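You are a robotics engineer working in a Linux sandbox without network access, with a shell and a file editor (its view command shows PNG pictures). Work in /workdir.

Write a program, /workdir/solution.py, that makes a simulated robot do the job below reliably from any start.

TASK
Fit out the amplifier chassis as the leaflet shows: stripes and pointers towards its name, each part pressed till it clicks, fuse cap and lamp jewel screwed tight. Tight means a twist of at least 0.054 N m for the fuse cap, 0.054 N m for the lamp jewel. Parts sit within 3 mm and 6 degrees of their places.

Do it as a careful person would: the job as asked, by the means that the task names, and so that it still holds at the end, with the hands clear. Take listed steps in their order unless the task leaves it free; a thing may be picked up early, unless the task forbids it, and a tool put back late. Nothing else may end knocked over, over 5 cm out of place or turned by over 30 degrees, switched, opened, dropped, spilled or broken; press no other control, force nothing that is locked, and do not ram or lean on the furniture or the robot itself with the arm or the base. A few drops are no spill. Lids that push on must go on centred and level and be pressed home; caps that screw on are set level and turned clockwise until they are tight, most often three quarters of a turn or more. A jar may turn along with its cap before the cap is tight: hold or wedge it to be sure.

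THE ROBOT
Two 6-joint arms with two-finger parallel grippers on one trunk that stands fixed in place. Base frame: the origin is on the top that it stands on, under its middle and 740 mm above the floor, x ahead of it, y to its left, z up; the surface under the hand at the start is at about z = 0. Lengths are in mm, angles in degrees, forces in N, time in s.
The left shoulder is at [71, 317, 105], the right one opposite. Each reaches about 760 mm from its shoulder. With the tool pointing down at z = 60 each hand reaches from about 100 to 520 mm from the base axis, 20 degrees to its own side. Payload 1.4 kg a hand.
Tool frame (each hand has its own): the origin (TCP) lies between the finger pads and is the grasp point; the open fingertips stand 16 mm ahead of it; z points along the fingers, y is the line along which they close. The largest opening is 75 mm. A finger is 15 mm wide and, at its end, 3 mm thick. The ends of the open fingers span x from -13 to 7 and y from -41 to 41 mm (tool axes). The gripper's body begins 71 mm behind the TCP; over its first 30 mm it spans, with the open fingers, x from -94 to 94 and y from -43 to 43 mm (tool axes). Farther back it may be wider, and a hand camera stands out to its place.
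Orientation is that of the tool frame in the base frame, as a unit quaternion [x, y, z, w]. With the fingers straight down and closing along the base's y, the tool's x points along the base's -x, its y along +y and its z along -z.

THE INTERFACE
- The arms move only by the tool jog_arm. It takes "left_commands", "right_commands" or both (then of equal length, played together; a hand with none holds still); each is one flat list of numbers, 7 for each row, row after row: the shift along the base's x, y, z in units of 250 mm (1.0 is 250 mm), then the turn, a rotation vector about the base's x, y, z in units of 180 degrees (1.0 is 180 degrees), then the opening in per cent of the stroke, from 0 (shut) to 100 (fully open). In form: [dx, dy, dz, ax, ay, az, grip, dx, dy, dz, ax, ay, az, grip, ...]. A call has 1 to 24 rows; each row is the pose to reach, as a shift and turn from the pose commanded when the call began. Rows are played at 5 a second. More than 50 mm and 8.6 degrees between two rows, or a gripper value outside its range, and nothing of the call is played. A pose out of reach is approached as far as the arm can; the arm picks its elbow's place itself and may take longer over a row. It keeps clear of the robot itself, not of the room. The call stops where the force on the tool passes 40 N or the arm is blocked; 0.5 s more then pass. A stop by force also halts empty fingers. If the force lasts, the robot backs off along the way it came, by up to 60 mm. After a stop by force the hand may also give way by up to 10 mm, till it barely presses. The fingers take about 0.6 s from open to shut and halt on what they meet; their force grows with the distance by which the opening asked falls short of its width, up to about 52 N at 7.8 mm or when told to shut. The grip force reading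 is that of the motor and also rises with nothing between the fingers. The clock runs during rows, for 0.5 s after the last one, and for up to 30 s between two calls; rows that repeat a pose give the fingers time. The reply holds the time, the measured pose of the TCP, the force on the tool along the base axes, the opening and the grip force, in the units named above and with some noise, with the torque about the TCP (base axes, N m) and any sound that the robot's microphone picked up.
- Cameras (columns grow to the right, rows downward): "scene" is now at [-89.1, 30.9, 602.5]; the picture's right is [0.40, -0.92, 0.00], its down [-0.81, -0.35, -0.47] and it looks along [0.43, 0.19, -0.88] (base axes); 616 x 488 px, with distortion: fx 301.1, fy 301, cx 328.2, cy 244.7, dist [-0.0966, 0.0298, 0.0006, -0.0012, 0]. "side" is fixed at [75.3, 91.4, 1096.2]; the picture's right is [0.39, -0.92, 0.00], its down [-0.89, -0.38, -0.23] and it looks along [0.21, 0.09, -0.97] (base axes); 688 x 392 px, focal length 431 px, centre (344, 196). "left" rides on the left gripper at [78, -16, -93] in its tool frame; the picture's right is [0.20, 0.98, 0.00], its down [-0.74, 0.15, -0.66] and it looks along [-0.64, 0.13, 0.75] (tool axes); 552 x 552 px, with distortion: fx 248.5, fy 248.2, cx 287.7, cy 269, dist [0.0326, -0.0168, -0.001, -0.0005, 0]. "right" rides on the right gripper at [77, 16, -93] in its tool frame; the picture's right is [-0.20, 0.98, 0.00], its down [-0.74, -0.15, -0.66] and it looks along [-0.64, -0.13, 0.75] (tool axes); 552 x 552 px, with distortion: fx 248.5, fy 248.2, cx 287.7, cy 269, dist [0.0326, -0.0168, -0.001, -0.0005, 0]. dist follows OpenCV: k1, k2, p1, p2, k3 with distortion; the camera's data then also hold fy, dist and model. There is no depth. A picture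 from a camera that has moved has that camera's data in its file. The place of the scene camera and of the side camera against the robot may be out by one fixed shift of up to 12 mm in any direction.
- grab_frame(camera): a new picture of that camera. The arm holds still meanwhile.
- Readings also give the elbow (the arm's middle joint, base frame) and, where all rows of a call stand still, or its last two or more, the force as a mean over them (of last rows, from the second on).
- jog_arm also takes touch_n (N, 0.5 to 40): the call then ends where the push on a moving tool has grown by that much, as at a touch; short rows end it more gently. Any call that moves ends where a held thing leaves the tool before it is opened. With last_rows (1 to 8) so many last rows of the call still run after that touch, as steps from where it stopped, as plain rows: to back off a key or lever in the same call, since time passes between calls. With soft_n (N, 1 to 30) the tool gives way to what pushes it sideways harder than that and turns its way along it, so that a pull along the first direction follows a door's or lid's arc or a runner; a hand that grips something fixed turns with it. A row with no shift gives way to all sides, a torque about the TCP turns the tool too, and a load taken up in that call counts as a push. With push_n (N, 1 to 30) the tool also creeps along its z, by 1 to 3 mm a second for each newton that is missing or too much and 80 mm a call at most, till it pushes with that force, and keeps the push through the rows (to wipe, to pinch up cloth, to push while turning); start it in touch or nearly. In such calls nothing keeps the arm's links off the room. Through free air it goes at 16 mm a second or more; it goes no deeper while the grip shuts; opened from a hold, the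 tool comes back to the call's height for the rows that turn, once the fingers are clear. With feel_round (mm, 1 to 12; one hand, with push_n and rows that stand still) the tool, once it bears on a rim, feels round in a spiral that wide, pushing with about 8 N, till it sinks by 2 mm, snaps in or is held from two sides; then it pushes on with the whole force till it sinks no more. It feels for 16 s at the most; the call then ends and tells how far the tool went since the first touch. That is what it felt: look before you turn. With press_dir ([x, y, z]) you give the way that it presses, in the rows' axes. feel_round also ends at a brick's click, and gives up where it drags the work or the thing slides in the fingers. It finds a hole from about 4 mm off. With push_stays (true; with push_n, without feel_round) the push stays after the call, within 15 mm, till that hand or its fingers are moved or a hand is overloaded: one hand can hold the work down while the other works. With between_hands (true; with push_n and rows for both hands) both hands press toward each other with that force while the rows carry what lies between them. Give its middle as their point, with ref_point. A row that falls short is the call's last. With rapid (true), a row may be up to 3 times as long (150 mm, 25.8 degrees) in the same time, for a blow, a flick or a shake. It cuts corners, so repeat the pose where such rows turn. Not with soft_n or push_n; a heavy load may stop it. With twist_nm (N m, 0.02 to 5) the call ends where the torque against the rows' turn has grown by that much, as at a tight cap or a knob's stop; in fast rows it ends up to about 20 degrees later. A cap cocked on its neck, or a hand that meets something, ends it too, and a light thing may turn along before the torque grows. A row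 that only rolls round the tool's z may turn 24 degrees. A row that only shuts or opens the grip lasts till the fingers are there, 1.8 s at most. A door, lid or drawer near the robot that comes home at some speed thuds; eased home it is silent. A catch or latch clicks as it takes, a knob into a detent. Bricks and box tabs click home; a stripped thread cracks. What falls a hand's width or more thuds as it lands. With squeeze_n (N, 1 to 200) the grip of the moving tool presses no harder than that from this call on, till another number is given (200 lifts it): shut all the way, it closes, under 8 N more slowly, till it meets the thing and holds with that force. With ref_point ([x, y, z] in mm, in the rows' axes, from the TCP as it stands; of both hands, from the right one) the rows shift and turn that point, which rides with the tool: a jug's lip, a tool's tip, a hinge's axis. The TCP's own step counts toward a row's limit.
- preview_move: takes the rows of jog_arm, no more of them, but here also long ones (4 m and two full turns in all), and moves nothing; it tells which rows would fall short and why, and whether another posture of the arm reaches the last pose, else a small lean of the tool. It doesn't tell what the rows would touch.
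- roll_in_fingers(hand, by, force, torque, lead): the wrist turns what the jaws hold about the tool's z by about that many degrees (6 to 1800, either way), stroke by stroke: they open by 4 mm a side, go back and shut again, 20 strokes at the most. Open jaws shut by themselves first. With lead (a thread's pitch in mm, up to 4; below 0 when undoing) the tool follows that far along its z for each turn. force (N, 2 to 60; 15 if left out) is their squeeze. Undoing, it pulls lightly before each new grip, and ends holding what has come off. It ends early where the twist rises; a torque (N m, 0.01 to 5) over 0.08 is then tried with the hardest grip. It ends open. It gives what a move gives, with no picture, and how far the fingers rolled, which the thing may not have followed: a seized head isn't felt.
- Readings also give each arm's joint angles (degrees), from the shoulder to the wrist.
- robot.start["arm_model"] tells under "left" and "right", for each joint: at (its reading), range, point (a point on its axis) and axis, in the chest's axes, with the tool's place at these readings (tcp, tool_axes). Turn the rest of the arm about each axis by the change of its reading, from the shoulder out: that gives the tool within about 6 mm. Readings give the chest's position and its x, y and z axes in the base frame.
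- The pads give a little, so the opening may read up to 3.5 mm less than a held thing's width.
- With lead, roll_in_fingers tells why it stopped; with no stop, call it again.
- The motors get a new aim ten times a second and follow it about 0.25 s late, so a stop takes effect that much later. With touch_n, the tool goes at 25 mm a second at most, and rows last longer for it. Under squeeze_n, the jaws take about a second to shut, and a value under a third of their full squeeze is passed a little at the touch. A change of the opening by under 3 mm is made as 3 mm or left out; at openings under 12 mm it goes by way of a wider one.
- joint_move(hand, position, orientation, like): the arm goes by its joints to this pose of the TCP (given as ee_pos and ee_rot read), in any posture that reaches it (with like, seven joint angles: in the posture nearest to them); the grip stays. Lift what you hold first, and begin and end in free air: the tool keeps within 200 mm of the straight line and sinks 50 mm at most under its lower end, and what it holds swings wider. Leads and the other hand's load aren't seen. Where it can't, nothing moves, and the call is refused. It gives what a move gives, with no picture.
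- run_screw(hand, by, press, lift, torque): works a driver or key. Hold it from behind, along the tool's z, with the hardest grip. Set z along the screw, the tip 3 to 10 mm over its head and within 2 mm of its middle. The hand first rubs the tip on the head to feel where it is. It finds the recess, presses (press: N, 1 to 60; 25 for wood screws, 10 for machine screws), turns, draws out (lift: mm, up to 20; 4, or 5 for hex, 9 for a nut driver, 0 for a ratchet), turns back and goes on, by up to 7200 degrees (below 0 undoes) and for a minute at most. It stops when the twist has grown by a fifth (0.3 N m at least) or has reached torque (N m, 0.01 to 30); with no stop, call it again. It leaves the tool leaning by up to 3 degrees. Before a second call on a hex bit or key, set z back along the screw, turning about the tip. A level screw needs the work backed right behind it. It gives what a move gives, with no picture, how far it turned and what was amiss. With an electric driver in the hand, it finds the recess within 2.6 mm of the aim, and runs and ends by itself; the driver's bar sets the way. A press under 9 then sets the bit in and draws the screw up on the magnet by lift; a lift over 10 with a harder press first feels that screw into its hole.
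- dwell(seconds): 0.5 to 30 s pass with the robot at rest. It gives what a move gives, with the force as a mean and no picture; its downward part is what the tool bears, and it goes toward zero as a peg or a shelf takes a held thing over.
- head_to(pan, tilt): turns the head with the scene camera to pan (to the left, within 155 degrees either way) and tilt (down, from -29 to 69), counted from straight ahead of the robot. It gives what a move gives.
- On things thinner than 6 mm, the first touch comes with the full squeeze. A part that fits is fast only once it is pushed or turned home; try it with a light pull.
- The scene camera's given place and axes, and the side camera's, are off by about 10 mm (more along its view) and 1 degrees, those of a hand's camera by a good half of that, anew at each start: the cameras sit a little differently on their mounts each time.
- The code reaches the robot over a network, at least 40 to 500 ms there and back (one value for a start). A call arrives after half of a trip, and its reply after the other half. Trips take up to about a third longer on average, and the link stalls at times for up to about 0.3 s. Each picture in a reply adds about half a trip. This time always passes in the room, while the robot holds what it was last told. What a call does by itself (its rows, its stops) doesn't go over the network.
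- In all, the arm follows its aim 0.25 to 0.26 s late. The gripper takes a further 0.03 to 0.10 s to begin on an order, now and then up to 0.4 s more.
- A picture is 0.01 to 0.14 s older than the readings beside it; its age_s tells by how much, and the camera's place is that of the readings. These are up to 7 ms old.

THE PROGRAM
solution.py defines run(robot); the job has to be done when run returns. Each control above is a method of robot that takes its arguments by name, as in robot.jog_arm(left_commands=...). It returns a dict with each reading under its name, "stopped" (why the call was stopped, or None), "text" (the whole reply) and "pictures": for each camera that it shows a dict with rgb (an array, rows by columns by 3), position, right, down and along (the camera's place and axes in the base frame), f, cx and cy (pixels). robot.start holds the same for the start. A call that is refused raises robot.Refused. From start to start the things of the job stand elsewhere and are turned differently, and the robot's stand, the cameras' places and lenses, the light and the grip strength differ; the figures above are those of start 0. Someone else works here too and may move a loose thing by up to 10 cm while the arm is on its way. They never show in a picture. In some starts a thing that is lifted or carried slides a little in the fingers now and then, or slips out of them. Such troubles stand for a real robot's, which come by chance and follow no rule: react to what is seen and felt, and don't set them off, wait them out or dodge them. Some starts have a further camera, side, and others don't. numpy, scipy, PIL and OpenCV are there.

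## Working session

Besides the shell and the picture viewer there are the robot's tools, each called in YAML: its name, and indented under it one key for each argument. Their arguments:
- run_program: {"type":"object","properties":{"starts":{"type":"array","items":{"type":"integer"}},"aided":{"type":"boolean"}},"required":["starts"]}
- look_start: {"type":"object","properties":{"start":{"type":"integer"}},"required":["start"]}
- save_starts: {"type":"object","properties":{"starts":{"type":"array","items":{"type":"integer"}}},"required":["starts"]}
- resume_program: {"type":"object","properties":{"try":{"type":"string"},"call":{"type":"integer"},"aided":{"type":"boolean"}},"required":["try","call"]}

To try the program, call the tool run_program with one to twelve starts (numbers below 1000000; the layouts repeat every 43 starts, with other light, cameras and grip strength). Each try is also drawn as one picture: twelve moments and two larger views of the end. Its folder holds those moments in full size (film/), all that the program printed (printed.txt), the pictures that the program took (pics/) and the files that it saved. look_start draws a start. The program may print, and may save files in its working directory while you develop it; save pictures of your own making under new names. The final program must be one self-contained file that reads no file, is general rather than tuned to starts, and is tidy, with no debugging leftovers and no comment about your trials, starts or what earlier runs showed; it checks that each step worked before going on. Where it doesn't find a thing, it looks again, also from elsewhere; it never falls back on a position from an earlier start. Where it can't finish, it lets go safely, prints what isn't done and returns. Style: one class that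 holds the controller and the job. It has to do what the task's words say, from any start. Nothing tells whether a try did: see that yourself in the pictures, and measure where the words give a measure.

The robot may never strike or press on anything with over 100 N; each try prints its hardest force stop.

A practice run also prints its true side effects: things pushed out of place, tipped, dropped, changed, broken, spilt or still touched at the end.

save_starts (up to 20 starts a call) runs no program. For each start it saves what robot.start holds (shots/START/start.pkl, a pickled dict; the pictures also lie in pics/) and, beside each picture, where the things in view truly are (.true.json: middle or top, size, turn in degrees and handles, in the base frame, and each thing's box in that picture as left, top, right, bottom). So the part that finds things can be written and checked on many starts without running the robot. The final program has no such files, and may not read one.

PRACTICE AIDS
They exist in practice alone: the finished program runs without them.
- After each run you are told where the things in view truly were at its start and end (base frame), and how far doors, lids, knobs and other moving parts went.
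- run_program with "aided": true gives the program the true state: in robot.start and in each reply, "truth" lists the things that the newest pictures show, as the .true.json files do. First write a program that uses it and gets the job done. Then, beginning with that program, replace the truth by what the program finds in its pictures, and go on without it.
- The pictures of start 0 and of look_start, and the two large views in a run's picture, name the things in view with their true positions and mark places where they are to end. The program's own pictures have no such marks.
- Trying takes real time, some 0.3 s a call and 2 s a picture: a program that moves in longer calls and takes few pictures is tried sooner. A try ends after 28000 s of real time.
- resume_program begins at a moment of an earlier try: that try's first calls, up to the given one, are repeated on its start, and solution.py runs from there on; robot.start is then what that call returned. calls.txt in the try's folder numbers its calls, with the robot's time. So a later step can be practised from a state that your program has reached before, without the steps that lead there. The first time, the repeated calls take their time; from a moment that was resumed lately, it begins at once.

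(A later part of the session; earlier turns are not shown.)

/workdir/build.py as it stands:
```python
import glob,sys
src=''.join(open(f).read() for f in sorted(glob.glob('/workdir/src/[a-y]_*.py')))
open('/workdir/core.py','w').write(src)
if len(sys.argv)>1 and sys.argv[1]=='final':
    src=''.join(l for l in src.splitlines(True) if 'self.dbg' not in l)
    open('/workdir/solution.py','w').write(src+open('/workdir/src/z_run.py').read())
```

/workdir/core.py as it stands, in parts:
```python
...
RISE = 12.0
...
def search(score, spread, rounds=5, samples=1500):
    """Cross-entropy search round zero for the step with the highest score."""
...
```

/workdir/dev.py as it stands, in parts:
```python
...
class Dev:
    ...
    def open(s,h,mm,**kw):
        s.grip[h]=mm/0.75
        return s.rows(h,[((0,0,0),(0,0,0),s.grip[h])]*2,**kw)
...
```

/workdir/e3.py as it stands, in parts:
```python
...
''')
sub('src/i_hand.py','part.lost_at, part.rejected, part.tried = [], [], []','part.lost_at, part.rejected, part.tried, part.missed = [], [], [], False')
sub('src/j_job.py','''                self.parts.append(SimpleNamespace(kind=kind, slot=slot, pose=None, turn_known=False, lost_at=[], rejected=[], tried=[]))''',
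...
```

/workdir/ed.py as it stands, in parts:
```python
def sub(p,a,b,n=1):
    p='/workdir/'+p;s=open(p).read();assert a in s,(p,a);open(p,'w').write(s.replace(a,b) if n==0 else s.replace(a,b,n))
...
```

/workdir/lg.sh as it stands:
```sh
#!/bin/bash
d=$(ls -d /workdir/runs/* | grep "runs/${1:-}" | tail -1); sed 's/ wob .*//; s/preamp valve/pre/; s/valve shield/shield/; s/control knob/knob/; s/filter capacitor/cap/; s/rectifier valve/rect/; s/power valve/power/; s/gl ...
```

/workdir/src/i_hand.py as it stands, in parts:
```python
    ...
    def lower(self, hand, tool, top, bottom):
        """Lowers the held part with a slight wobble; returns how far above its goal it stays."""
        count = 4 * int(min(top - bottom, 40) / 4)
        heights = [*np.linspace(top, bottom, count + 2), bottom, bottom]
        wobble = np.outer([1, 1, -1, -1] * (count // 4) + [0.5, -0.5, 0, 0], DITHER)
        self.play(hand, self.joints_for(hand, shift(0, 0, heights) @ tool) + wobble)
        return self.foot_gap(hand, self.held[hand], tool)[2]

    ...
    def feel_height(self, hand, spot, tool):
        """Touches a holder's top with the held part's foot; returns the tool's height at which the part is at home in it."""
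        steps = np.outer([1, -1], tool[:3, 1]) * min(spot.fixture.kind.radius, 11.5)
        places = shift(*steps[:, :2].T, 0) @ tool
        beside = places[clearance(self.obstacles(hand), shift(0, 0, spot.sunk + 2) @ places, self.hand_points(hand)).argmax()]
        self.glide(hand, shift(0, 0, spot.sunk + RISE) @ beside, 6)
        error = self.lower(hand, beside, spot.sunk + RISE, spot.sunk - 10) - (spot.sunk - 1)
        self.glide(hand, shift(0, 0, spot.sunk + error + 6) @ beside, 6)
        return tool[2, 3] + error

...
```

```bash
cd /workdir; cat > t70.py <<'E'
import glob,re,sys
import numpy as np
for f in sorted(glob.glob(f'runs/{sys.argv[1]}*/log.txt')):
    L=open(f).read().split('\n');out=[];k=0;put=None;name=''
    for i,l in enumerate(L):
        c=l.split()[0] if l.strip() else ''
        if 'PICK' in l: name=l.split()[4][:5]
        if 'PUT' in l or '=== seat' in l:
            if k>1: out.append(f'{put}:{name} {k} pecks')
            k=0;put=c
        if ' lower ' in l and 'felt' not in L[i+1]: k+=1
        m=re.search(r'held .*err \[(\S+) (\S+) (\S+)\] true yaw (\S+) tilt (\S+)',l)
        if m:
            e=np.array(m.groups()[:3],float);t=re.search(r'tilt (\S+)',l)[1]
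            if np.abs(e).max()>2.5 or abs(float(t)-float(m[5]))>3: out.append(f'{c}:{name} err {e} tilt {t}/{m[5]}')
        if 'SLID' in l: out.append(f'{c}:{name} SLID')
        if 'STRAIGHT' in l or 'SETBACK' in l or 'press False' in l or 'GIVE' in l: out.append(f'{c}:'+' '.join(l.split()[2:])[:60])
        if 'measure False' in l and int(c)>70: out.append(f'{c}:'+' '.join(l.split()[2:8]))
        m=re.search(r'measure True (\S+) (\S+) (\w+)',l)
        if m and float(m[2])+0.3*min(float(m[1]),.5)<0.38: out.append(f'{c}:weak {m[3]} {m[1]} {m[2]}')
    if '1000' not in f or sys.argv[1]!='068': print(f[5:-8],'; '.join(out))
E
python3 t70.py 068
```

```text
068_start1016 247:power err [ -0.9  -1.9 -15.6] tilt 0.9/1; 247:power SLID; 253:power err [ -0.3  -2.1 -15.1] tilt 0.5/1; 553:fuse 2 pecks
068_start1085 290:recti err [1.5 0.3 0.2] tilt 86.2/90; 592:fuse 2 pecks; 872:measure False 0.01 0.03 control knob; 873:SETBACK a control knob is not where it was
068_start1090 198:recti err [-2.7  0.9  0.8] tilt 86.0/87; 230:recti err [ 2.7 -0.2 -0.1] tilt 0.5/2; 525:fuse 2 pecks; 819:contr 4 pecks
068_start1091 76:SETBACK the left arm was stopped: stopped in row 5 (left han; 259:recti err [ 0.9  3.  -1.5] tilt 0.1/2; 266:recti err [ 0.2  3.9 -1.1] tilt 0.2/2; 546:fuse 2 pecks
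068_start1093 196:recti err [ 0.1 -0.3  1.3] tilt 0.1/4; 473:fuse 2 pecks
```

```bash
cd /workdir; for s in 1016:553 1085:592 1090:525 1091:546 1093:473; do W=130 ./lg.sh "068_start${s%:*}\$" | awk -v a=${s#*:} '$1>=a && $1<=a+18' | grep -e held -e lower -e holder| cut -d' ' -f2,4-; done; W=150 ./lg.sh '068_start1090$' | awk '$1>=805 && $1<=860'| cut -d' ' -f2,4-;  W=190 ./lg.sh '068_start1016$' | awk '$1>=232 && $1<=275'| cut -d' ' -f2,4-
```

```text
558 held fuse cap at [-3.3 -83.4 44] yaw -169.9 tilt 0.2 | err [-1.3 -1.4 -0.5] T -169 tilt 0 foot 44 sup 0.45 0.38 apart 0
558 holder 0.46 chassis
561 held fuse cap at [-3 -83.9 23] yaw -169.9 tilt 0.4 | err [-1 -1 -0.5] T -169 tilt 0 foot 23 sup 0.37 0.31 apart 0.4 mar
561 holder 0.33 chassis
563 lower [0.9 1 7.1] F [-0.3 -0.7 5.3]
568 held fuse cap at [-2.6 -83.3 25.1] yaw -170 tilt 0.2 | err [-0.6 -1.3 -0.4] T -169 tilt 0 foot 25 sup 0.39 0.32 apart 0
568 holder 0.25 chassis
570 lower [-0.6 0.3 1.7] F [-1.2 0.4 1.8]
595 held fuse cap at [-3.7 -82.3 44.7] yaw 30.1 tilt 0.2 | err [-0.7 -1.3 -0.8] T 30 tilt 0 foot 45 sup 0.39 0.33 apart 0.9
595 holder 0.31 chassis
598 held fuse cap at [-2.8 -83.3 24.1] yaw 29.8 | err [-0.8 -1.3 -0.4] T 30 tilt 0 foot 25 sup 0.33 0.28 apart 1.4 marks 3
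598 holder 0.37 chassis
600 lower [-0.2 0.6 6.8] F [-0.7 -0.9 6.1]
604 held fuse cap at [-2.2 -82.9 24.9] yaw 30.3 | err [-0.2 -0.9 -0.6] T 30 tilt 0 foot 25 sup 0.36 0.31 apart 1.4 marks 3
604 holder 0.41 chassis
606 lower [-1 0.4 1.6] F [0.1 -0.1 2.4]
528 held fuse cap at [-3.5 -82.6 45.5] yaw -0.2 tilt 0.2 | err [0.5 -1.6 0] T 1 tilt 0 foot 45 sup 0.50 0.44 apart 0.7 mark
531 held fuse cap at [-4.3 -83.7 25.1] yaw -0.1 | err [0.7 -0.7 -0.4] T 1 tilt 0 foot 25 sup 0.42 0.36 apart 0.8 marks 4
533 lower [0.9 1.8 7.2] F [1 0.6 4.2]
537 held fuse cap at [-4.1 -82.1 25] yaw 0 | err [0.9 -1.1 -0.5] T 1 tilt 0 foot 25 sup 0.44 0.38 apart 0.8 marks 4
539 lower [0.1 0.3 2] F [0.2 0.1 1]
549 held fuse cap at [-3.8 -82.7 43.9] yaw 30.1 tilt 0.2 | err [-0.8 -0.7 -0.6] T 31 tilt 0 foot 44 sup 0.42 0.35 apart 0.8
549 holder 0.39 chassis
552 held fuse cap at [-3.7 -81.5 24] yaw 30.1 tilt 0.2 | err [-1.7 -0.5 -0.5] T 31 tilt 0 foot 24 sup 0.35 0.29 apart 0.7 m
552 holder 0.30 chassis
554 lower [-0.5 0.9 7.2] F [-0.7 0 5.3]
559 held fuse cap at [-3.5 -81.8 24.7] yaw 30.1 tilt 0.2 | err [-1.5 -0.9 0.2] T 31 tilt 0 foot 25 sup 0.35 0.28 apart 0.7 
559 holder 0.33 chassis
561 lower [-0.4 -0.7 2.4] F [0.4 -0.1 3.3]
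476 held fuse cap at [-3.4 -82.2 43.9] yaw 29.9 tilt 0.2 | err [-1.4 -1.3 -0.6] T 30 tilt 0 foot 44 sup 0.37 0.31 apart 0.6
476 holder 0.34 chassis
479 held fuse cap at [-2.7 -81.7 24.4] yaw 29.9 tilt 0.4 | err [-0.6 -0.7 -0.1] T 30 tilt 0 foot 24 sup 0.30 0.24 apart 0.4
479 holder 0.29 chassis
481 lower [0.4 0.7 7.7] F [1 0.5 4.9]
485 held fuse cap at [-2.7 -82.6 24.4] yaw 29.9 tilt 0.2 | err [-0.6 -0.6 -0.1] T 30 tilt 0 foot 24 sup 0.34 0.28 apart 0.6
485 holder 0.41 chassis
487 lower [0 -0.3 2.6] F [0.6 -0.5 2.5]
806 === seat 14 knob cpu 113 MB 431
806 plan knob [-0.7 -230.2 -44.2] right cost 10 tilt 0 az -60 h 23 yaw 0 final 0.1s
806 plan knob [-0.9 -310.1 -44.1] right cost 10 tilt 0 az -60 h 23 yaw 0 final 0.1s
806 plan knob [-1 -390.3 -44.4] right cost 21 tilt 0 az 70 h 23 yaw 0 via [-40 -250 -45] 0.3s
806 PICK right knob at [-0.7 -230.2 -44.2] yaw -5.7 | err [-0.7 -0.2 0.8] T -5 tilt 0 foot -45
811 m True 0.78 0.63 knob at [0 -230.6 -45] yaw -6.2 | err [0 -0.6 0] T -5 tilt 0 foot -45 known marks 0
815 settle [1.2 -0.1 -0.2] [-0.6 -0.6 -0.6] [0.9 0.1 -0.3] q [4.9 6.8 119.7 49.4 88.7 74.6]
816 m True 0.77 0.58 knob at [0.1 -230.9 -45] yaw -5.7 | err [0.1 -0.9 0] T -5 tilt 0 foot -45 known marks 0
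819 opening 19.7
819 PUT [-70 -32 0] yaw 0
822 held knob at [-69.8 -31.8 38.8] yaw 0.2 | err [0.2 -0.8 -0.2] T 0 tilt 0 foot 39 sup 0.55 0.50 apart 0.2 marks 5
826 settle [0.1 -1.2 0.2] [-1.2 0.6 0.5] [-0.4 0.5 0.4] q [46.2 8.9 101.5 64.9 88 110.2]
827 held knob at [-70.5 -31.3 19.4] yaw 0.2 tilt 0.2 | err [0.5 -0.3 -0.6] T 0 tilt 0 foot 19 sup 0.56 0.52 apart 0.2 marks 3
827 holder 0.00 chassis
829 lower [0.3 2.5 11.9] F [0.5 0.4 6.5]
833 held knob at [-69.6 -31.7 19.2] yaw 0 tilt 0.2 | err [0.3 -0.7 0.2] T 0 tilt 0 foot 19 sup 0.54 0.50 apart 0.3 marks 3
833 holder 0.00 chassis
835 lower [1.3 1.2 11.7] F [-0.6 -1.8 5.2]
840 held knob at [-68.7 -33.3 19.7] yaw 0.1 | err [0.3 -0.3 -0.3] T 0 tilt 0 foot 20 sup 0.53 0.48 apart 0.3 marks 3
840 holder 0.27 chassis
842 lower [0.5 1.8 11.8] F [-1.8 -1.5 4.9]
846 held knob at [-70.5 -30.4 19.7] yaw 0.2 | err [0.5 -0.4 -0.3] T 0 tilt 0 foot 20 sup 0.55 0.51 apart 0.3 marks 3
846 holder 0.00 chassis
848 lower [-1.4 -0.8 1.3] F [1 1 1]
848 gap [-1.4 -0.8 1.3] F [1 1 1]
849 gap [-1.2 -2.3 0.1] F [-1.1 -0.3 5.4]
850 gap [-2.5 -2.8 -0.7] F [1.2 -0.4 7.9]
851 ! heard: snap
851 gap [-2.6 -3.4 -2.6] F [-0.1 -0.6 13.8]
851 gap [-2.6 -3.4 -2.6] F [-0.1 -0.6 13.8]
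852 press True [-1.3 -1 0.2]
854 === seat 15 knob cpu 118 MB 431
855 plan knob [-1 -310 -44.1] right cost 5.8 tilt 0 az -20 h 23 yaw 0 final 0.1s
855 plan knob [-1.1 -390.3 -44.4] right cost 6.5 tilt 0 az 90 h 23 yaw 0 final 0.1s
855 PICK right knob at [-1 -310 -44.1] yaw -6.7 | err [-1 0 0.9] T -6 tilt 0 foot -45
860 settle [-0.2 -1.4 -1.3] [-0.3 -1.5 -0.3] [-0.4 -0.2 0.1] q [-6.8 8.8 110.6 56.6 88.9 23.9]
232 m True 0.44 0.49 power at [68.5 241.8 -30.1] yaw 120.5 tilt 89.2 head 121 | err [0.5 -1.6 -0.5] T -61 tilt 92 foot -53 marks 0
235 m True 0.27 0.52 power at [67.5 239.2 -29.5] yaw 122 tilt 89.1 head 120 | err [0.6 -3.7 0.1] T -61 tilt 92 foot -53 marks 0
238 m True 0.31 0.49 power at [67.1 236.9 -27.3] yaw -60.9 tilt 92.1 head 119 | err [0.9 -5.6 0.1] T -61 tilt 92 foot -53 marks 0
241 opening 28.5
241 PUT [77 230.2 -43] yaw 320
246 settle [0.2 1.5 -1.4] [-1.5 -1 -0.9] [-0.1 0.2 -1] q [-45.2 17 109.7 48.6 37.3 98.8]
247 held power at [75.6 230.6 -19.6] yaw -39.8 tilt 0.9 | err [-0.9 -1.9 -15.6] T 167 tilt 1 foot -5 sup 0.29 0.42 apart 7.7 SLID [-1.7 -0.4 -12 -0.1 0.7 0] marks 4
247 holder 0.00 left
249 lower [0.7 0.5 3.2] F [0 -0.4 0.6]
250 felt -8.1
253 held power at [77.3 228.9 -35.1] yaw -39.8 tilt 0.5 | err [-0.3 -2.1 -15.1] T 167 tilt 1 foot -20 sup 0.45 0.43 apart 1.4 marks 3
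253 holder 0.65 left
255 lower [1.6 0.4 1.5] F [-3.8 -1.7 2.7]
260 m True 0.28 0.56 power at [77.1 229.4 -43] yaw 26 | err [1 0.5 0] T 167 tilt 0 foot -43 marks 8
260 === seat 3 power cpu 77 MB 466
264 m True 0.62 0.47 power at [77 229.2 -43] yaw -67 | err [1 0.1 0] T 167 tilt 0 foot -43 marks 0
269 m True 0.74 0.45 power at [77.3 229.3 -43.2] yaw -151 | err [1.3 0.3 -0.2] T 167 tilt 0 foot -43 marks 2
274 m True 0.54 0.47 power at [77.2 229.2 -43.2] yaw 137 | err [1.3 0.2 -0.2] T 167 tilt 0 foot -43 marks 0
```

```bash
cd /workdir; cat > e4.py <<'E'
from ed import *
sub('src/i_hand.py','''        error = self.lower(hand, beside, spot.sunk + RISE, spot.sunk - 10) - (spot.sunk - 1)
''','''        for top, bottom in ((RISE, -10), (-10, -20)):
            error = self.lower(hand, beside, spot.sunk + top, spot.sunk + bottom) - (spot.sunk - 1)
            if error > bottom + 4:
                break
''')
E
python3 e4.py; python3 build.py; ./res.sh 068 191 1000 "A.most=8;A.stop_after=1"
```

```text
(no output)
```

resume_program:
  try: "068_start1000"
  call: 191
  aided: true

```text
start 1000: the program ran to its end; ended at 1185 s after 255 calls; force stops 0; side effects: none; picture: runs/069_start1000/film.png
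truly, at the start (base frame, mm): filter capacitor middle [338.0, 678.0, 21.0], turned 90.0 degrees; filter capacitor middle [340.0, 480.0, 44.0], turned -80.0 degrees; rectifier valve middle [448.0, 573.0, 24.0], turned -159.0 degrees; power valve middle [416.0, 559.0, 51.0], turned -96.0 degrees; power valve middle [417.0, 480.0, 51.0], turned -95.0 degrees; preamp valve middle [263.0, 640.0, 38.0], turned -81.0 degrees; preamp valve middle [263.0, 560.0, 38.0], turned -102.0 degrees; preamp valve middle [263.0, 480.0, 38.0], turned -82.0 degrees; valve shield middle [417.0, 20.0, 37.0], turned -83.0 degrees; valve shield middle [417.0, -60.0, 37.0], turned -91.0 degrees; valve shield middle [417.0, -140.0, 37.0], turned -95.0 degrees; control knob middle [340.0, 20.0, 15.0], turned -95.0 degrees; control knob middle [340.0, -60.0, 15.0], turned -96.0 degrees; control knob middle [340.0, -140.0, 15.0], turned -91.0 degrees; fuse cap middle [263.0, -60.0, 18.0], turned -90.0 degrees; lamp jewel middle [263.0, -140.0, 15.0], turned -90.0 degrees
truly, at the end (base frame, mm): filter capacitor middle [500.0, 454.0, 37.0], turned -125.0 degrees; filter capacitor middle [412.0, 219.0, 87.0], turned -90.0 degrees; rectifier valve middle [451.0, 575.0, 24.0], turned -161.0 degrees; power valve middle [385.0, 605.0, 22.0], turned -153.0 degrees; power valve middle [420.0, 481.0, 51.0], turned -97.0 degrees; preamp valve middle [265.0, 642.0, 38.0], turned -81.0 degrees; preamp valve middle [265.0, 562.0, 38.0], turned -101.0 degrees; preamp valve middle [265.0, 482.0, 38.0], turned -82.0 degrees; valve shield middle [417.0, 20.0, 37.0], turned -83.0 degrees; valve shield middle [417.0, -60.0, 37.0], turned -91.0 degrees; valve shield middle [417.0, -140.0, 37.0], turned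 -95.0 degrees; control knob middle [340.0, 20.0, 15.0], turned -95.0 degrees; control knob middle [340.0, -60.0, 15.0], turned -96.0 degrees; control knob middle [340.0, -140.0, 15.0], turned -91.0 degrees; fuse cap middle [263.0, -60.0, 18.0], turned -90.0 degrees; lamp jewel middle [263.0, -140.0, 15.0], turned -90.0 degrees
it does not show how a filter capacitor is turned
the left arm was stopped: stopped in row 9 (left hand): the held thing left the tool; the commanded pose is now the measured one
a filter capacitor is not to be found
done 1
```

```bash
cd /workdir; W=175 ./lg.sh '069_start1000$' | tail -60; cat t69.py; cat t55.py
```

```text
 262 614s PUT [72 31 0] yaw 0
 266 625s held cap at [71.9 31.9 39.2] yaw -18 tilt 0.7 | err [0 -0.4 0.2] T 2 tilt 1 foot 38 sup 0.26 0.42 apart 4.6 SLID [0.1 1 2.3 0.5 0.1 0] marks 8
 266 625s SETBACK it does not show how a cap is turned
 266 625s === seat 1 cap cpu 9 MB 216
 266 625s PUT [2.7 391.5 -43] yaw 300
 270 638s held cap at [2.5 391.4 -7.2] yaw -60.3 | err [0.5 0.5 0.8] T -59 tilt 0 foot -8 sup 0.60 0.56 apart 0.4 marks 0
 270 638s holder 0.67 left
 272 646s lower [-0.1 -0.3 11.5] F [-0.5 -1.2 1]
 273 648s felt 0.2
 277 659s settle [-0.7 -1.1 -1.5] [-0.3 -0.7 -1.1] [0 0.6 1.4] q [-51.9 31.1 72.3 59.1 78.6 -40.1]
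 278 659s held cap at [3.4 392.6 -24.4] yaw -60.3 tilt 0.3 | err [-0.8 0.5 0.6] T -59 tilt 0 foot -25 sup 0.58 0.54 apart 0.4 marks 0
 278 659s holder 0.63 left
 280 667s lower [1.9 1.1 -0.8] F [0.8 1.5 2.2]
 285 672s m True 0.54 0.62 cap at [2.8 392.3 -43] yaw -78.1 | err [-0.2 -0.7 0] T -58 tilt 0 foot -43 marks 0
 289 679s m True 0.15 0.51 cap at [3.3 391.6 -43.1] yaw -59.8 tilt 0.3 | err [0.3 -1.2 -0.1] T -58 tilt 0 foot -43 known marks 0
 289 679s plan cap [3.3 391.6 -43.1] left cost 8.6 tilt 10 az 70 h 64 yaw 0 final 0.2s
 289 679s PICK left cap at [3.3 391.6 -43.1] yaw -59.8 tilt 0.3 | err [0.3 -1.2 -0.1] T -58 tilt 0 foot -43
 294 691s m True 0.52 0.53 cap at [3.6 391.7 -43.1] yaw -59.8 | err [0.6 -1.3 -0.1] T -58 tilt 0 foot -43 known marks 0
 298 700s m True 0.48 0.49 cap at [3.5 392 -42.9] yaw -59.8 | err [0.5 -1 0.1] T -58 tilt 0 foot -43 known marks 0
 301 706s opening 31.5
 301 706s PUT [72 31 0] yaw 0
 302 709s ! heard: thud
 302 709s ! stopped in row 9 (left hand): the held thing left the tool; the commanded pose is now the md one
 302 709s SETBACK the left arm was stopped: stopped in row 9 (left hand): the held thing left the tool; the commanded pose is now the md one
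 302 709s === seat 1 cap cpu 12 MB 216
 302 709s LOCATE cap [123.8 234.2 142.5]
 310 720s match None
 315 734s match None
 319 746s match None
 323 761s match None
 327 778s match None
 331 795s match None
 336 818s match None
 340 834s match None
 344 850s match None
 348 867s match None
 352 883s match None
 356 899s match None
 361 918s match None
 365 932s SETBACK a cap is not to be found
 365 932s === seat 1 cap cpu 143 MB 307
 365 932s LOCATE cap [123.8 234.3 142.5]
 374 946s match None
 378 956s match None
 383 972s match None
 387 986s match cap at [59.9 324 -21.9] yaw -64.9 tilt 100.9 head 113 | err [-113.8 153.9 -15.9] T -35 tilt 180 foot -50
 395 1008s match None
 399 1017s match None
 403 1032s match None
 408 1052s match cap at [159.5 203.1 -50.4] yaw 0.2 | err [-0.4 -0.9 -0.4] T -35 tilt 180 foot -50
 416 1074s match None
 421 1088s match None
 425 1102s match None
 429 1117s match None
 433 1131s match None
 437 1147s match None
 441 1162s match None
 446 1184s SETBACK a cap is not to be found
 446 1184s exit
 446 1184s done 1 cpu 271
from rv import *
vs=views(68,1000,[448,452]);A=state(68,vs[-1],1000)
p=[p for p in A.parts if p.pose is None][0]
print('tray',f1((inverse(A.chassis)@A.place('left'))[:3,3]),heading((inverse(A.chassis)@A.place('left'))[:3,0]))
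for q in A.parts[:8]: print(A.describe(q))
ip=A.is_possible
def poss(part,layers,ig):
    r=ip(part,layers,ig);print(r,A.describe(part),clearance(layers,part.pose,part.kind.core),[overlap(part,o) for o in A.parts[:8] if o is not part]);return r
A.is_possible=poss
p.lost_at=p.lost_at or [A.chassis@shift(20,207,68)]
p.missed=True;A.best_match(p,vs,p.lost_at[-1],280)
print(__import__('resource').getrusage(0).ru_maxrss>>10)
from rv import *
import sys
run,st=int(sys.argv[1]),int(sys.argv[2]);calls=[int(c) for c in sys.argv[3].split(',')]
allc=[w['call'] for w in pickle.load(open(rundir(run,st)+'/views.pkl','rb'))]
cs=sorted({x for c in calls for x in [x for x in allc if x<=c][-2:]})
grid([lab(gain(v.rgb[...,::-1].astype(np.uint8),0.8),str(v.call)) for v in views(run,st,cs)],4 if len(cs)>6 else 3 if len(cs)>4 else 2)
```

```bash
cd /workdir; cat src/g_find.py
```

```text
    # ------------------------------------------------------------ measuring a part

    def hidden(self, view, points, part):
        """Which of these points lie outside a view, or behind the hand, the chassis or another part."""
        eye = view.pose[:3, 3]
        pixels = project(view, points)
        hidden = ((pixels < 3) | (pixels > np.array(view.grey.shape[::-1]) - 4)).any(1)
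        hidden |= self.behind_chassis(view, points)
        distances = np.linalg.norm(points - eye, axis=1, keepdims=True)
        steps = np.arange(70, 165, 2.5)
        rays = eye + ((points - eye) / distances)[:, None] * steps[:, None]
        hidden |= (inside_gripper(view.opening, carry(inverse(view.tool), rays)) & (steps < distances - 3)).any(1)
        rays = np.linspace(points, eye, 50)[1:]
        for other in self.parts:
            if other is not part and other.pose is not None:
                local = carry(inverse(other.pose), rays)
                if np.hypot(local[::2, ::8, 0], local[::2, ::8, 1]).min(initial=99) < 35:
                    hidden |= inside_body(other.kind.profile, local, 1.0).any(0)
        return hidden

    def part_outline(self, view, part, pose, shape, striped=False):
        """Points and tangents of the edges that a part at this pose shows in a view, in the part's frame."""
        eye = carry(inverse(pose), view.pose[None, :3, 3])[0]
        points, tangents = body_outline(shape, eye)
        if striped:
            points, tangents = (np.vstack(pair) for pair in zip((points, tangents), stripe_outline(part.kind)))
        shown = ~behind_body(shape, points, eye) & ~self.hidden(view, carry(pose, points), part)
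        if shape is part.kind:
            shown &= points[:, 2] >= part.sunk - 1
        return points[shown], tangents[shown]

    def shape_of(self, part):
        """The shape that a part shows where it stands: with the holder or socket, if it sticks in one."""
        if part.spot and part.kind.holder:
            fixture = part.spot.fixture
            return with_fixture(part.kind, fixture, self.fixture_pose(part.spot)[2, 3] + fixture.kind.height - part.foot)
        return part.kind

    def fit_part(self, part, pose, views, spread, frame=None, shape=None, striped=False, reaches=(10, 4, 2)):
        """Lays a part's outline on the edges of the views, moving it within a spread about a frame.

        Returns its pose and the share of its outline that lies on an edge."""
        frame = pose if frame is None else frame
        within = inverse(frame) @ pose

        def outlines(step):
            moved = frame @ to_pose(step)
            for view in views:
                points, tangents = self.part_outline(view, part, moved @ within, shape or part.kind, striped)
                yield view, moved, carry(within, points), tangents @ within[:3, :3].T, np.zeros(len(points))

        step, _, support = fit_outline(outlines, np.array(spread, float), reaches)
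        return frame @ to_pose(step) @ within, support

    # ------------------------------------------------------------ finding a part

    def ground(self, points):
        """Height of the table, of a tray's floor or of the chassis' top under these points."""
        heights = np.zeros(points.shape[:-1])
        for name, half, top in (("left", TRAY_HALF, TRAY_FLOOR), ("right", TRAY_HALF, TRAY_FLOOR),
                                ("chassis", FURNITURE[0][1:4:2], CHASSIS_TOP)):
            heights[(np.abs(carry(inverse(self.place(name)), points)[..., :2]) < half).all(-1)] = top
        return heights

    def prepare(self, views, part):
        """Prepares views for a part: their tints, and the pixels that nothing else accounts for."""
        shapes = [carry(other.pose, other.kind.hull) for other in self.parts if other is not part and other.pose is not None]
        shapes += [self.leaflet(30), *(carry(self.chassis, box_points(*box, 0, top, 30)) for *box, top in FURNITURE[1:])]
        shapes += [shape + [*base[:2], 0] for base in self.base.values()
                   for shape in (turned_points([(62, 0), (62, 150)], 30), box_points(*BASE_PLATE, 0, 8, 30))]
        if part.kind.faint:
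            x, y = TRAY_HALF
            for side, rim in product(HANDS, ((-x, 7 - x, -y, y), (x - 7, x, -y, y), (-x, x, -y, 7 - y), (-x, x, y - 7, y))):
                shapes.append(carry(self.place(side), box_points(*np.add(rim, (-3, 3, -3, 3)), 0, TRAY_RIM, 30)))
            shapes += [carry(self.chassis @ shift(*place), box_points(-2 - tall / 2, 2 + tall / 2, -2 - wide / 2, 2 + wide / 2, 0, 0, 30))
                       for _, place, wide, tall in MARKS]
            shapes += [carry(self.fixture_pose(spot), spot.fixture.kind.hull + 4 * unit(spot.fixture.kind.hull * [1, 1, 0] + 1e-6))
                       for spot in self.seats + self.holders if spot.fixture and spot.fixture.name not in (part.kind.holder, part.kind.socket)]
        box, lid = (carry(self.chassis, box_points(*FURNITURE[0][:4], low, 0, 30)) for low in (-CHASSIS_TOP, 0))
        for view in views:
            if not hasattr(view, "tints"):
                view.tints = tints(view.rgb / view.grey_level)
            view.open = np.ones_like(view.free)
            for shape, value in ((box, 0), (lid, 1), *((shape, 0) for shape in shapes)):
                ahead = shape[(shape - view.pose[:3, 3]) @ view.pose[:3, 2] > 10]
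                if len(ahead):
                    cv2.fillConvexPoly(view.open, cv2.convexHull(np.round(project(view, ahead)).astype(np.int32)), value)
            view.open *= view.free

    def paint_scores(self, kind, poses, views, benefit=0.12):
        """How well the views show a kind's colours on it, and not beside it, at each of these poses (up to 1).

        What no view shows gets some benefit of the doubt."""
        feet, axes = poses[:, None, :3, 3].astype(np.float32), poses[:, None, :3, 2].astype(np.float32)
        front, aside, height, tint, share = (kind.dabs if is_upright(poses[0]) else kind.lying_dabs).T
        total, seen = 0.0, 0.0
        for view in views:
            across = unit(np.cross(axes, view.pose[:3, 3].astype(np.float32) - feet))
            points = feet + front[:, None] * np.cross(across, axes) + aside[:, None] * across + height[:, None] * axes
            column, row = np.moveaxis(np.rint(project(view, points)).astype(np.int32), -1, 0)
            row, column = row.clip(0, len(view.open) - 1), column.clip(0, view.open.shape[1] - 1)
            total += view.tints[tint.astype(int), row, column] * view.open[row, column]
            seen += view.open[row, column]
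        return (total + benefit) / (seen + 0.3) @ share

    def candidates(self, part, views, centre, reach):
        """The few poses round a place, upright or lying, at which the views show a part's colours best."""
        kind = part.kind
        spots = level_grid([*centre[:2], 0], reach, reach, 4).reshape(-1, 3)
        poses = [shift(*spots[:, :2].T, self.ground(spots))]
        spots = level_grid([*centre[:2], 0], reach, reach, 4 + kind.radius / 3).reshape(-1, 3)
        lying = turn("z", np.arange(0, 360, 15)) @ turn("y", 90) @ shift(0, 0, -kind.height / 2)
        poses.append((shift(*spots[:, :2].T, self.ground(spots) + kind.radius)[:, None] @ lying).reshape(-1, 4, 4))
        for group, spread in zip(poses, ((4, 4, 1, 1, 1, 0), (5, 5, 5, 10, 10, 0))):
            scores = np.concatenate([self.paint_scores(kind, chunk, views) for chunk in np.array_split(group, 32)])
            middles = carry(group, [(0, 0, kind.height / 2)])[:, 0]
            ranges = np.array([np.linalg.norm((middles - base)[:, :2], axis=1) for base in self.base.values()]).min(0)
            scores[(ranges > 620) | (middles[:, 0] < 40)] = -1
            for point in part.rejected:
                scores[np.linalg.norm(middles - point, axis=1) < kind.radius + 6] = -1
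            for _ in range(5 if kind.faint else 3):
                best = scores.argmax()
                if scores[best] < 0.25:
                    break
                frame, down = group[best] @ shift(0, 0, kind.height / 2), shift(0, 0, -kind.height / 2)
                step = search(lambda steps: self.paint_scores(kind, frame @ to_pose(steps) @ down, views)
                              - 0.004 * ((steps / np.add(spread, 1e-9)) ** 2).sum(1), np.array(spread), 4, 600)
                yield frame @ to_pose(step) @ down
                alike = group[:, :3, 2] @ group[best, :3, 2] > 0
                scores[alike & (np.linalg.norm(middles - middles[best], axis=1) < kind.height / 2 + 5)] = -1

    def judge(self, part, pose, views):
        """A part's pose fitted to the views, how well they show its colours there, and how much of its outline."""
        if is_upright(pose):
            pose, _ = self.fit_part(part, pose, views, (2.5, 2.5, 0.2, 0.1, 0.1, 0), level(part.kind, pose), self.shape_of(part))
        else:
            pose, _ = self.fit_part(part, pose, views, (2, 2, 1, 0, 1, 3), level(part.kind, pose))
        return pose, *self.evidence(part, pose, views)

    def laid_flat(self, kind, pose):
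        """The pose in which a part lies flat on the ground, about where it has this pose."""
        frame = level(kind, pose)
        frame[2, 3] = self.ground(frame[None, :3, 3])[0]
        return frame @ kind.lying

    def judge_lying(self, part, pose, views, layers):
        """Like judge, for a rough pose of a part that lies flat or leans on something."""
        kind, found = part.kind, []
        flat = self.laid_flat(kind, pose)
        starts = [(flat, 0.04)]
        if len(views) > 1:
            leans = shift(0, 0, 0.15 * kind.height) @ level(kind, flat) @ turn("y", [72, 108]) @ shift(0, 0, -kind.height / 2)
            starts += [(start, 1) for start in (pose, *leans)]
        for start, leaning in starts:
            for size, reaches in ((1, (20, 10)), (0.5, (8, 4, 2))):
                spread = size * np.array((7, 7, 5 * leaning, 0, 8 * leaning, 11))
                start, _ = self.fit_part(part, start, views, spread, level(kind, start), reaches=reaches)
            paint, support = self.evidence(part, start, views)
            points = carry(start, kind.hull)
            propped = layers[2][map_cells(points)] > np.maximum(points[:, 2], self.ground(points) + MARGINS[2] + 2)
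            doubt = 0 if leaning < 1 else 0.03 if propped.any() else 0.2
            found.append((support + 0.3 * paint - doubt, start, paint, support))
        return max(found, key=lambda fit: fit[0])[1:]

    def evidence(self, part, pose, views):
        """How well the views show a part's colours at a pose, and how much of its outline."""
        counts = [len(self.part_outline(view, part, pose, part.kind)[0]) for view in views]
        supports = [self.fit_part(part, pose, [view], (1.5, 1.5, 1.5, 0.3, 0.3, 0.3), level(part.kind, pose), reaches=(5, 2))[1]
                    for view in views]
        support = np.dot(counts, supports) / (sum(counts) + 10) / part.kind.clarity
        return self.paint_scores(part.kind, pose[None], views, 0.02)[0], support

    def stripe_scores(self, part, view, yaws):
        """For each turn of a part: how well a view shows its stripe there, and how much of it the view could show."""
        line = stripe_line(part.kind, 2.5)[1:-1]
        lines = carry(turn("z", yaws), np.vstack([line + [0, k * (STRIPE_WIDTH / 2 + 2), 0] for k in (0, -1, 1)]))
        middles = lines[:, :len(line)].reshape(-1, 3)
        eye = carry(inverse(part.pose), view.pose[None, :3, 3])[0]
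        facing = (unit(middles * [1, 1, 0]) * unit(eye - middles)).sum(1) > 0.1
        shown = (facing & ~self.hidden(view, carry(part.pose, middles), part)).reshape(len(yaws), -1)
        values = sample(np.float32(view.tints[TINTS.index("yellow")]), project(view, carry(part.pose, lines)))
        on, left, right = np.split(values, 3, 1)
        return ((on - np.maximum(left, right)).clip(0) * shown).mean(1), shown.mean(1)

    def find_stripe(self, part, views):
        """Turns a part's pose to where the views show its stripe, or else to where they could not have shown it.

        The turn counts as known once a view has faced the stripe from near by."""
        yaws = np.arange(-180, 180, 3)
        totals, shown = np.swapaxes([self.stripe_scores(part, view, yaws) for view in views], 0, 1)
        scores = np.convolve(np.tile(totals.sum(0) / (shown.sum(0) + 0.2), 3), [0.25, 0.5, 0.25], "same")[len(yaws):-len(yaws)]
        best = scores.argmax()
        if scores[best] < 0.22:
            part.turn_known &= shown[:, yaws == 0].max() < 0.7 or not facing_stripe(part.pose, views)
            if not part.turn_known:
                seen = np.convolve(np.tile(shown.sum(0), 3), np.ones(15) / 15, "same")[len(yaws):-len(yaws)]
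                part.pose = part.pose @ turn("z", yaws[(seen + np.abs(yaws) / 900).argmin()])
            return
        pose = part.pose @ turn("z", yaws[best])
        facing = facing_stripe(pose, [view for view, total in zip(views, totals) if total[best] > 0.15])
        if facing:
            fits = [self.fit_part(part, pose, [view], (0.5, 0.5, 0, 0, 0, 4), striped=True, reaches=(4, 2))[0] for view in facing]
            yaw = np.median([heading((inverse(pose) @ fit)[:3, 0]) for fit in fits]) + yaws[best]
            part.pose = part.pose @ turn("z", yaw / 3 if part.turn_known and abs(yaw) < 6.5 else yaw)
            part.turn_known = True
        elif not part.turn_known or abs(yaws[best]) > 30:
            part.pose, part.turn_known = pose, False

    def find_pointer(self, part, views):
        """Turns a part's pose to where the nearest clear view shows the dark line on its top."""
        dabs = np.array([(-radius, aside, part.kind.height + 0.4) for aside in (0, -0.5, 0.5, -1.8, 1.8) for radius in range(1, 10)])
        steps = np.array(list(product(range(-4, 5), range(-4, 5), range(-180, 180, 8))))
        top = carry(part.pose, dabs[:1])
        distance = lambda view: np.linalg.norm(view.pose[:3, 3] - top)

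        def score(view, steps):
            x, y, yaw = steps.T
            poses = part.pose @ shift(x, y, 0) @ turn("z", yaw)
            shades = np.log(sample(view.grey, project(view, carry(poses, dabs))) + 15).reshape(len(steps), 5, -1)
            return (shades[:, 3:].min(1) - shades[:, :3].mean(1)).clip(-0.1).mean(1) - 0.004 * (x * x + y * y)

        for view in sorted(views, key=distance):
            if distance(view) < 280 and not self.hidden(view, top, part).any():
                best = steps[score(view, steps).argmax()]
                best = best + search(lambda changes: score(view, best + changes), np.array([0.5, 0.5, 5]), 5, 400)
                part.turn_known = score(view, best[None])[0] > 0.4
                if part.turn_known:
                    part.pose = part.pose @ turn("z", best[2])
                    return

    def find_turn(self, part, views):
        (self.find_pointer if part.kind.pointer else self.find_stripe)(part, views)

    def find_mouth(self, part, views):
        """Turns a lying tube's pose end for end if the views show its wide, dark mouth at its other end."""
        kind, votes = part.kind, 0
        for view, end in product(views, (-1, 1)):
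            ring = carry(part.pose, turned_points([(kind.mouth, 0), (kind.mouth, 0.1)], 3) + [0, 0, kind.height * (end > 0)])
            arc = ring[ring[:, 2] > ring[:, 2].mean()]
            if end * unit(view.pose[:3, 3] - ring.mean(0)) @ part.pose[:3, 2] > 0.3 and not self.hidden(view, arc, part).any():
                votes += end * (sample(np.float32(view.tints[TINTS.index("dark")]), project(view, arc)).mean() - 0.5)
        if votes > 0:
            part.pose = part.pose @ shift(0, 0, kind.height) @ turn("y", 180)

    def inspect(self, part):
        """Looks at a standing part from the side where its stripe is thought to be, till its turn is known."""
        views = []
        while len(views) < 4 and not part.turn_known:
            stripe = carry(part.pose, [(0, 0, part.kind.stem + 10)])[0]
            views.append(self.look(stripe, 165, views, [part], unit(-part.pose[:3, 0] + [0, 0, 1.2])))
            if not self.measure(part, views):
                self.lose(part)
                raise Setback(f"a {part.kind.name} is not where it was")

    def resting(self, part):
        """The pose that a part has by what it stands on or in; if it lies, it lies flat unless it clearly leans."""
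        if is_upright(part.pose):
            return shift(*(self.where(part.spot) if part.spot else part.pose)[:2, 3], part.foot) @ turn("z", heading(part.pose[:3, 0]))
        flat, ends = self.laid_flat(part.kind, part.pose), [(0, 0, 0), (0, 0, part.kind.height)]
        if (carry(part.pose, ends) - carry(flat, ends))[:, 2].max() < 4:
            return flat
        points = carry(part.pose, part.kind.hull)
        return shift(0, 0, max((self.ground(points) - points[:, 2]).max(), 0)) @ part.pose

    def measure(self, part, views, least=0.3):
        """Measures a resting part anew. False if the views don't show it where it was."""
        self.prepare(views, part)
        start = self.resting(part)
        pose, paint, support = self.judge(part, start, views)
        if support + 0.3 * np.clip(paint, 0, 0.5) < least:
            return False
        part.pose = pose
        if part.kind.pointed and is_upright(pose):
            self.find_turn(part, views)
        if part.kind.mouth and not is_upright(pose):
            self.find_mouth(part, views)
        if part.spot:
            part.pose = shift(*(start - pose)[:3, 3] / 2) @ part.pose
        return True

    def best_match(self, part, views, expected, reach):
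        """The pose round an expected one at which the views show a part best, or None.

        Once a search for it has failed, loose parts of other kinds may have been pushed out of its way."""
        self.prepare(views, part)
        ignored = [other for other in self.loose_parts() if part.missed and other.kind is not part.kind]
        layers = height_layers(self.things([part, *ignored]))
        centre, best = level(part.kind, expected)[:3, 3], (-np.inf, None)
        for part.pose in (expected, *self.candidates(part, views, centre, reach)):
            self.note_support(part)
            if any(np.linalg.norm(middle(part) - point) < part.kind.radius + 3 for point in part.rejected):
                continue
            if is_upright(part.pose):
                part.pose, paint, support = self.judge(part, self.resting(part), views)
            else:
                part.pose, paint, support = self.judge_lying(part, part.pose, views, layers)
            stayed = not part.spot and np.linalg.norm(middle(part) - level(part.kind, part.lost_at[-1])[:3, 3]) < 8
            sureness = min(paint + 1.6 * support, 5 * paint, 4.5 * support) + 0.15 * stayed
            rank = sureness - np.linalg.norm(middle(part) - centre) / 500
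            if sureness > 0.85 and rank > best[0] and self.is_possible(part, layers, ignored):
                best = (rank, part.pose)
        part.pose = None
        return best[1]

    def is_possible(self, part, layers, ignored):
        """Whether nothing else is where a part seems to be, other than what it sits in or covers."""
        others = [other for other in self.parts if other.pose is not None and all(other is not one for one in (part, *ignored))]
        if part.spot:
            return not any(other.spot is part.spot or part.kind.holder and overlap(part, other) for other in others)
        return clearance(layers, part.pose, part.kind.core) > -7 and not any(overlap(part, other) for other in others)

    def look(self, point, distance, earlier=(), without=(), side=None):
        """A view of a point, by the nearer hand if it can."""
        nearer = min(HANDS, key=lambda hand: np.linalg.norm(self.base[hand] - point))
        for hand in (nearer, self.other(nearer)):
            try:
                self.set_opening(hand, OPEN)
                return self.look_at(hand, point, distance, earlier, without, side)
            except Setback as setback:
                last = setback
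        raise last

    def lose(self, part):
        part.lost_at.append(part.pose)
        part.pose, part.turn_known = None, False

    def locate(self, part, views=()):
        """Looks for a missing part, first round the place where it was last, then further and further away.

        If that fails, the next search begins where it first went missing."""
        last = level(part.kind, part.lost_at[-1])[:3, 3]
        views = list(views) if sum(in_sight(view, last[None])[0] for view in views) > 1 else []
        rounds = [(0, 0)] * 2 + [radius * turn("z", angle)[:2, 0] for radius in (110, 220) for angle in range(90, 450, 60)]
        for offset in rounds:
            spot = last + [*offset, 0]
            spot[2] = self.ground(spot[None])[0] + 20
            self.unseen = [turned_points([(200, part.kind.height + 15), (0, part.kind.height + 15)], 1.3) + last * [1, 1, 0]]
            try:
                match = self.best_match(part, views, part.lost_at[-1], 280) if views else None
                if match is not None:
                    if self.confirm(part, match):
                        part.trusted = np.linalg.norm(middle(part) - last) < 8
                        return
                    part.rejected.append(level(part.kind, match)[:3, 3])
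                for _ in range(1 if views else 2):
                    views = [*views[-4:], self.look(spot, 210, views[-2:])]
            except Setback:
                continue
            finally:
                self.unseen = []
        part.rejected, part.lost_at, part.missed = part.rejected * (len(part.lost_at) > 1), part.lost_at[:1], True
        raise Setback(f"a {part.kind.name} is not to be found")

    def confirm(self, part, pose):
        """Takes two close views of where a part seems to be, and measures it if it is there."""
        part.pose, views = pose, []
        try:
            for _ in range(2):
                views.append(self.look(middle(part), 165, views, [part]))
        except Setback:
            part.pose = None
            return False
        part.pose = self.best_match(part, views, pose, 30)
        if part.pose is not None:
            self.note_support(part)
            if (is_upright(part.pose) or part.kind.mouth) and not self.measure(part, views):
                part.pose = None
        return part.pose is not None

    def note_support(self, part):
        """Notes from a part's pose whether it stands in a holder or a socket, and how high."""
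        part.sunk, part.foot, part.spot = 0, self.ground(part.pose[None, :3, 3])[0], None
        part.inspected = part.trusted = False
        for spot in self.seats + self.holders:
            gap = self.where(spot)[:3, 3] - part.pose[:3, 3]
            if suits(spot, part) and is_upright(part.pose) and np.linalg.norm(gap[:2]) < 5:
                rest = part.kind.rest if spot.final else 0
                part.sunk, part.foot, part.spot = spot.sunk - rest, self.where(spot)[2, 3] + rest, spot
```

```bash
cd /workdir; python3 t55.py 69 1000 310,408,411,412,413,416; ls; cat rv.py
```

```text
__pycache__
build.py
close.pkl
core.py
data.pkl
dev.py
devfit.py
devjob.py
e1.py
e2.py
e3.py
e4.py
ed.py
err.py
fake.py
final_a.py
fing.py
fm.pkl
full.sh
fuse.pkl
fuse2.pkl
held.pkl
hyp.pkl
kin0.py
knobs.pkl
lab.py
lg.sh
log.txt
lying.pkl
marks.py
mkclose.py
mkdata.py
mkfuse.py
mkheld.py
mkknob.py
mklying.py
mkpairs.py
mont.py
pairs.pkl
pics
poses6.pkl
prof.pkl
prof.py
prof2.py
rep0.pkl
rep1.pkl
res.sh
runs
rv.py
sfm.pkl
sfm.py
sh.pkl
shots
show.sh
sm.sh
solution.py
src
src_v1
src_v2
src_v3
src_v4
src_v5
src_v6
src_v7
src_v8
src_v9
st
start0
stripes.pkl
t1.py
t10.py
t11.py
t12.py
t2.py
t20.py
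t21.py
t22.py
t23.py
t24.py
t25.py
t26.py
t27.py
t28.py
t29.py
t3.py
t30.py
t31.py
t32.py
t33.py
t34.py
t35.py
t36.py
t37.py
t38.py
t4.py
t40.py
t41.py
t42.py
t43.py
t44.py
t45.py
t46.py
t47.py
t5.py
t50.py
t51.py
t52.py
t53.py
t54.py
t55.py
t56.py
t57.py
t58.py
t59.py
t6.py
t60.py
t61.py
t62.py
t63.py
t64.py
t65.py
t66.py
t67.py
t68.py
t69.py
t7.py
t70.py
t8.py
t9.py
tab.py
tab2.py
tfuse.py
theld.py
theld2.log
theld2.py
tknob.py
tp.py
tpairs.py
tplan.py
trep2.py
treplay.py
tstripe.py
v
views6.pkl
vis.py
yw.pkl
"""offline access to the views of a job run"""
from vis import *
import devjob,glob
from devjob import rundir,restored,f1
def views(run,start=None,calls=None):
    d=rundir(run,start);out=[]
    grabs=[int(l.split()[0]) for l in open(d+'/calls.txt') if 'grab_frame' in l]
    pics=sorted((f for f in glob.glob(d+'/pics/*.png') if int(f.split('/')[-1].split('_')[0])),key=lambda f:int(f.split('/')[-1].split('_')[0]))
    name=dict(zip(grabs[::-1],pics[::-1]))
    for w in pickle.load(open(d+'/views.pkl','rb')):
        if calls is not None and w['call'] not in calls: continue
        v=SimpleNamespace(**w);v.rgb=np.ascontiguousarray(cv2.imread(name[v.call])[...,::-1]).astype(np.float32)
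        v.grey=v.rgb.mean(2);v.free=np.ones(v.grey.shape,np.float32);v.gradients=gradients(v.rgb)
        c=v.places[0][:3,3];v.W=v.places[0]@shift(-(290 if c[0]<315 else 340),-round(c[1]/50)*50,-50)
        AmplifierFitter.mask_gripper(SimpleNamespace(finger_lines=lambda h,o:AmplifierFitter.finger_lines(None,h,o)),v)
        out.append(v)
    return out
def state(run,v,start=None):
    cks=sorted(int(f.split('ck')[-1][:-4]) for f in glob.glob(rundir(run,start)+'/ck*.pkl'))
    A=restored(run,max([c for c in cks if c<=v.call] or cks[:1]),None,start);A.places=list(v.places)+A.places[len(v.places):];A.truth=v.truth
    for p,(n,pose,sunk) in zip(A.parts,v.parts): p.pose=pose;p.sunk=sunk
    return A
def nearest(v,name):
    ts=[t for t in v.truth if t['name']==name]
    return min(ts,key=lambda t:np.linalg.norm(carry(v.W,[t['centre']])[0]-v.tool[:3,3]))
```

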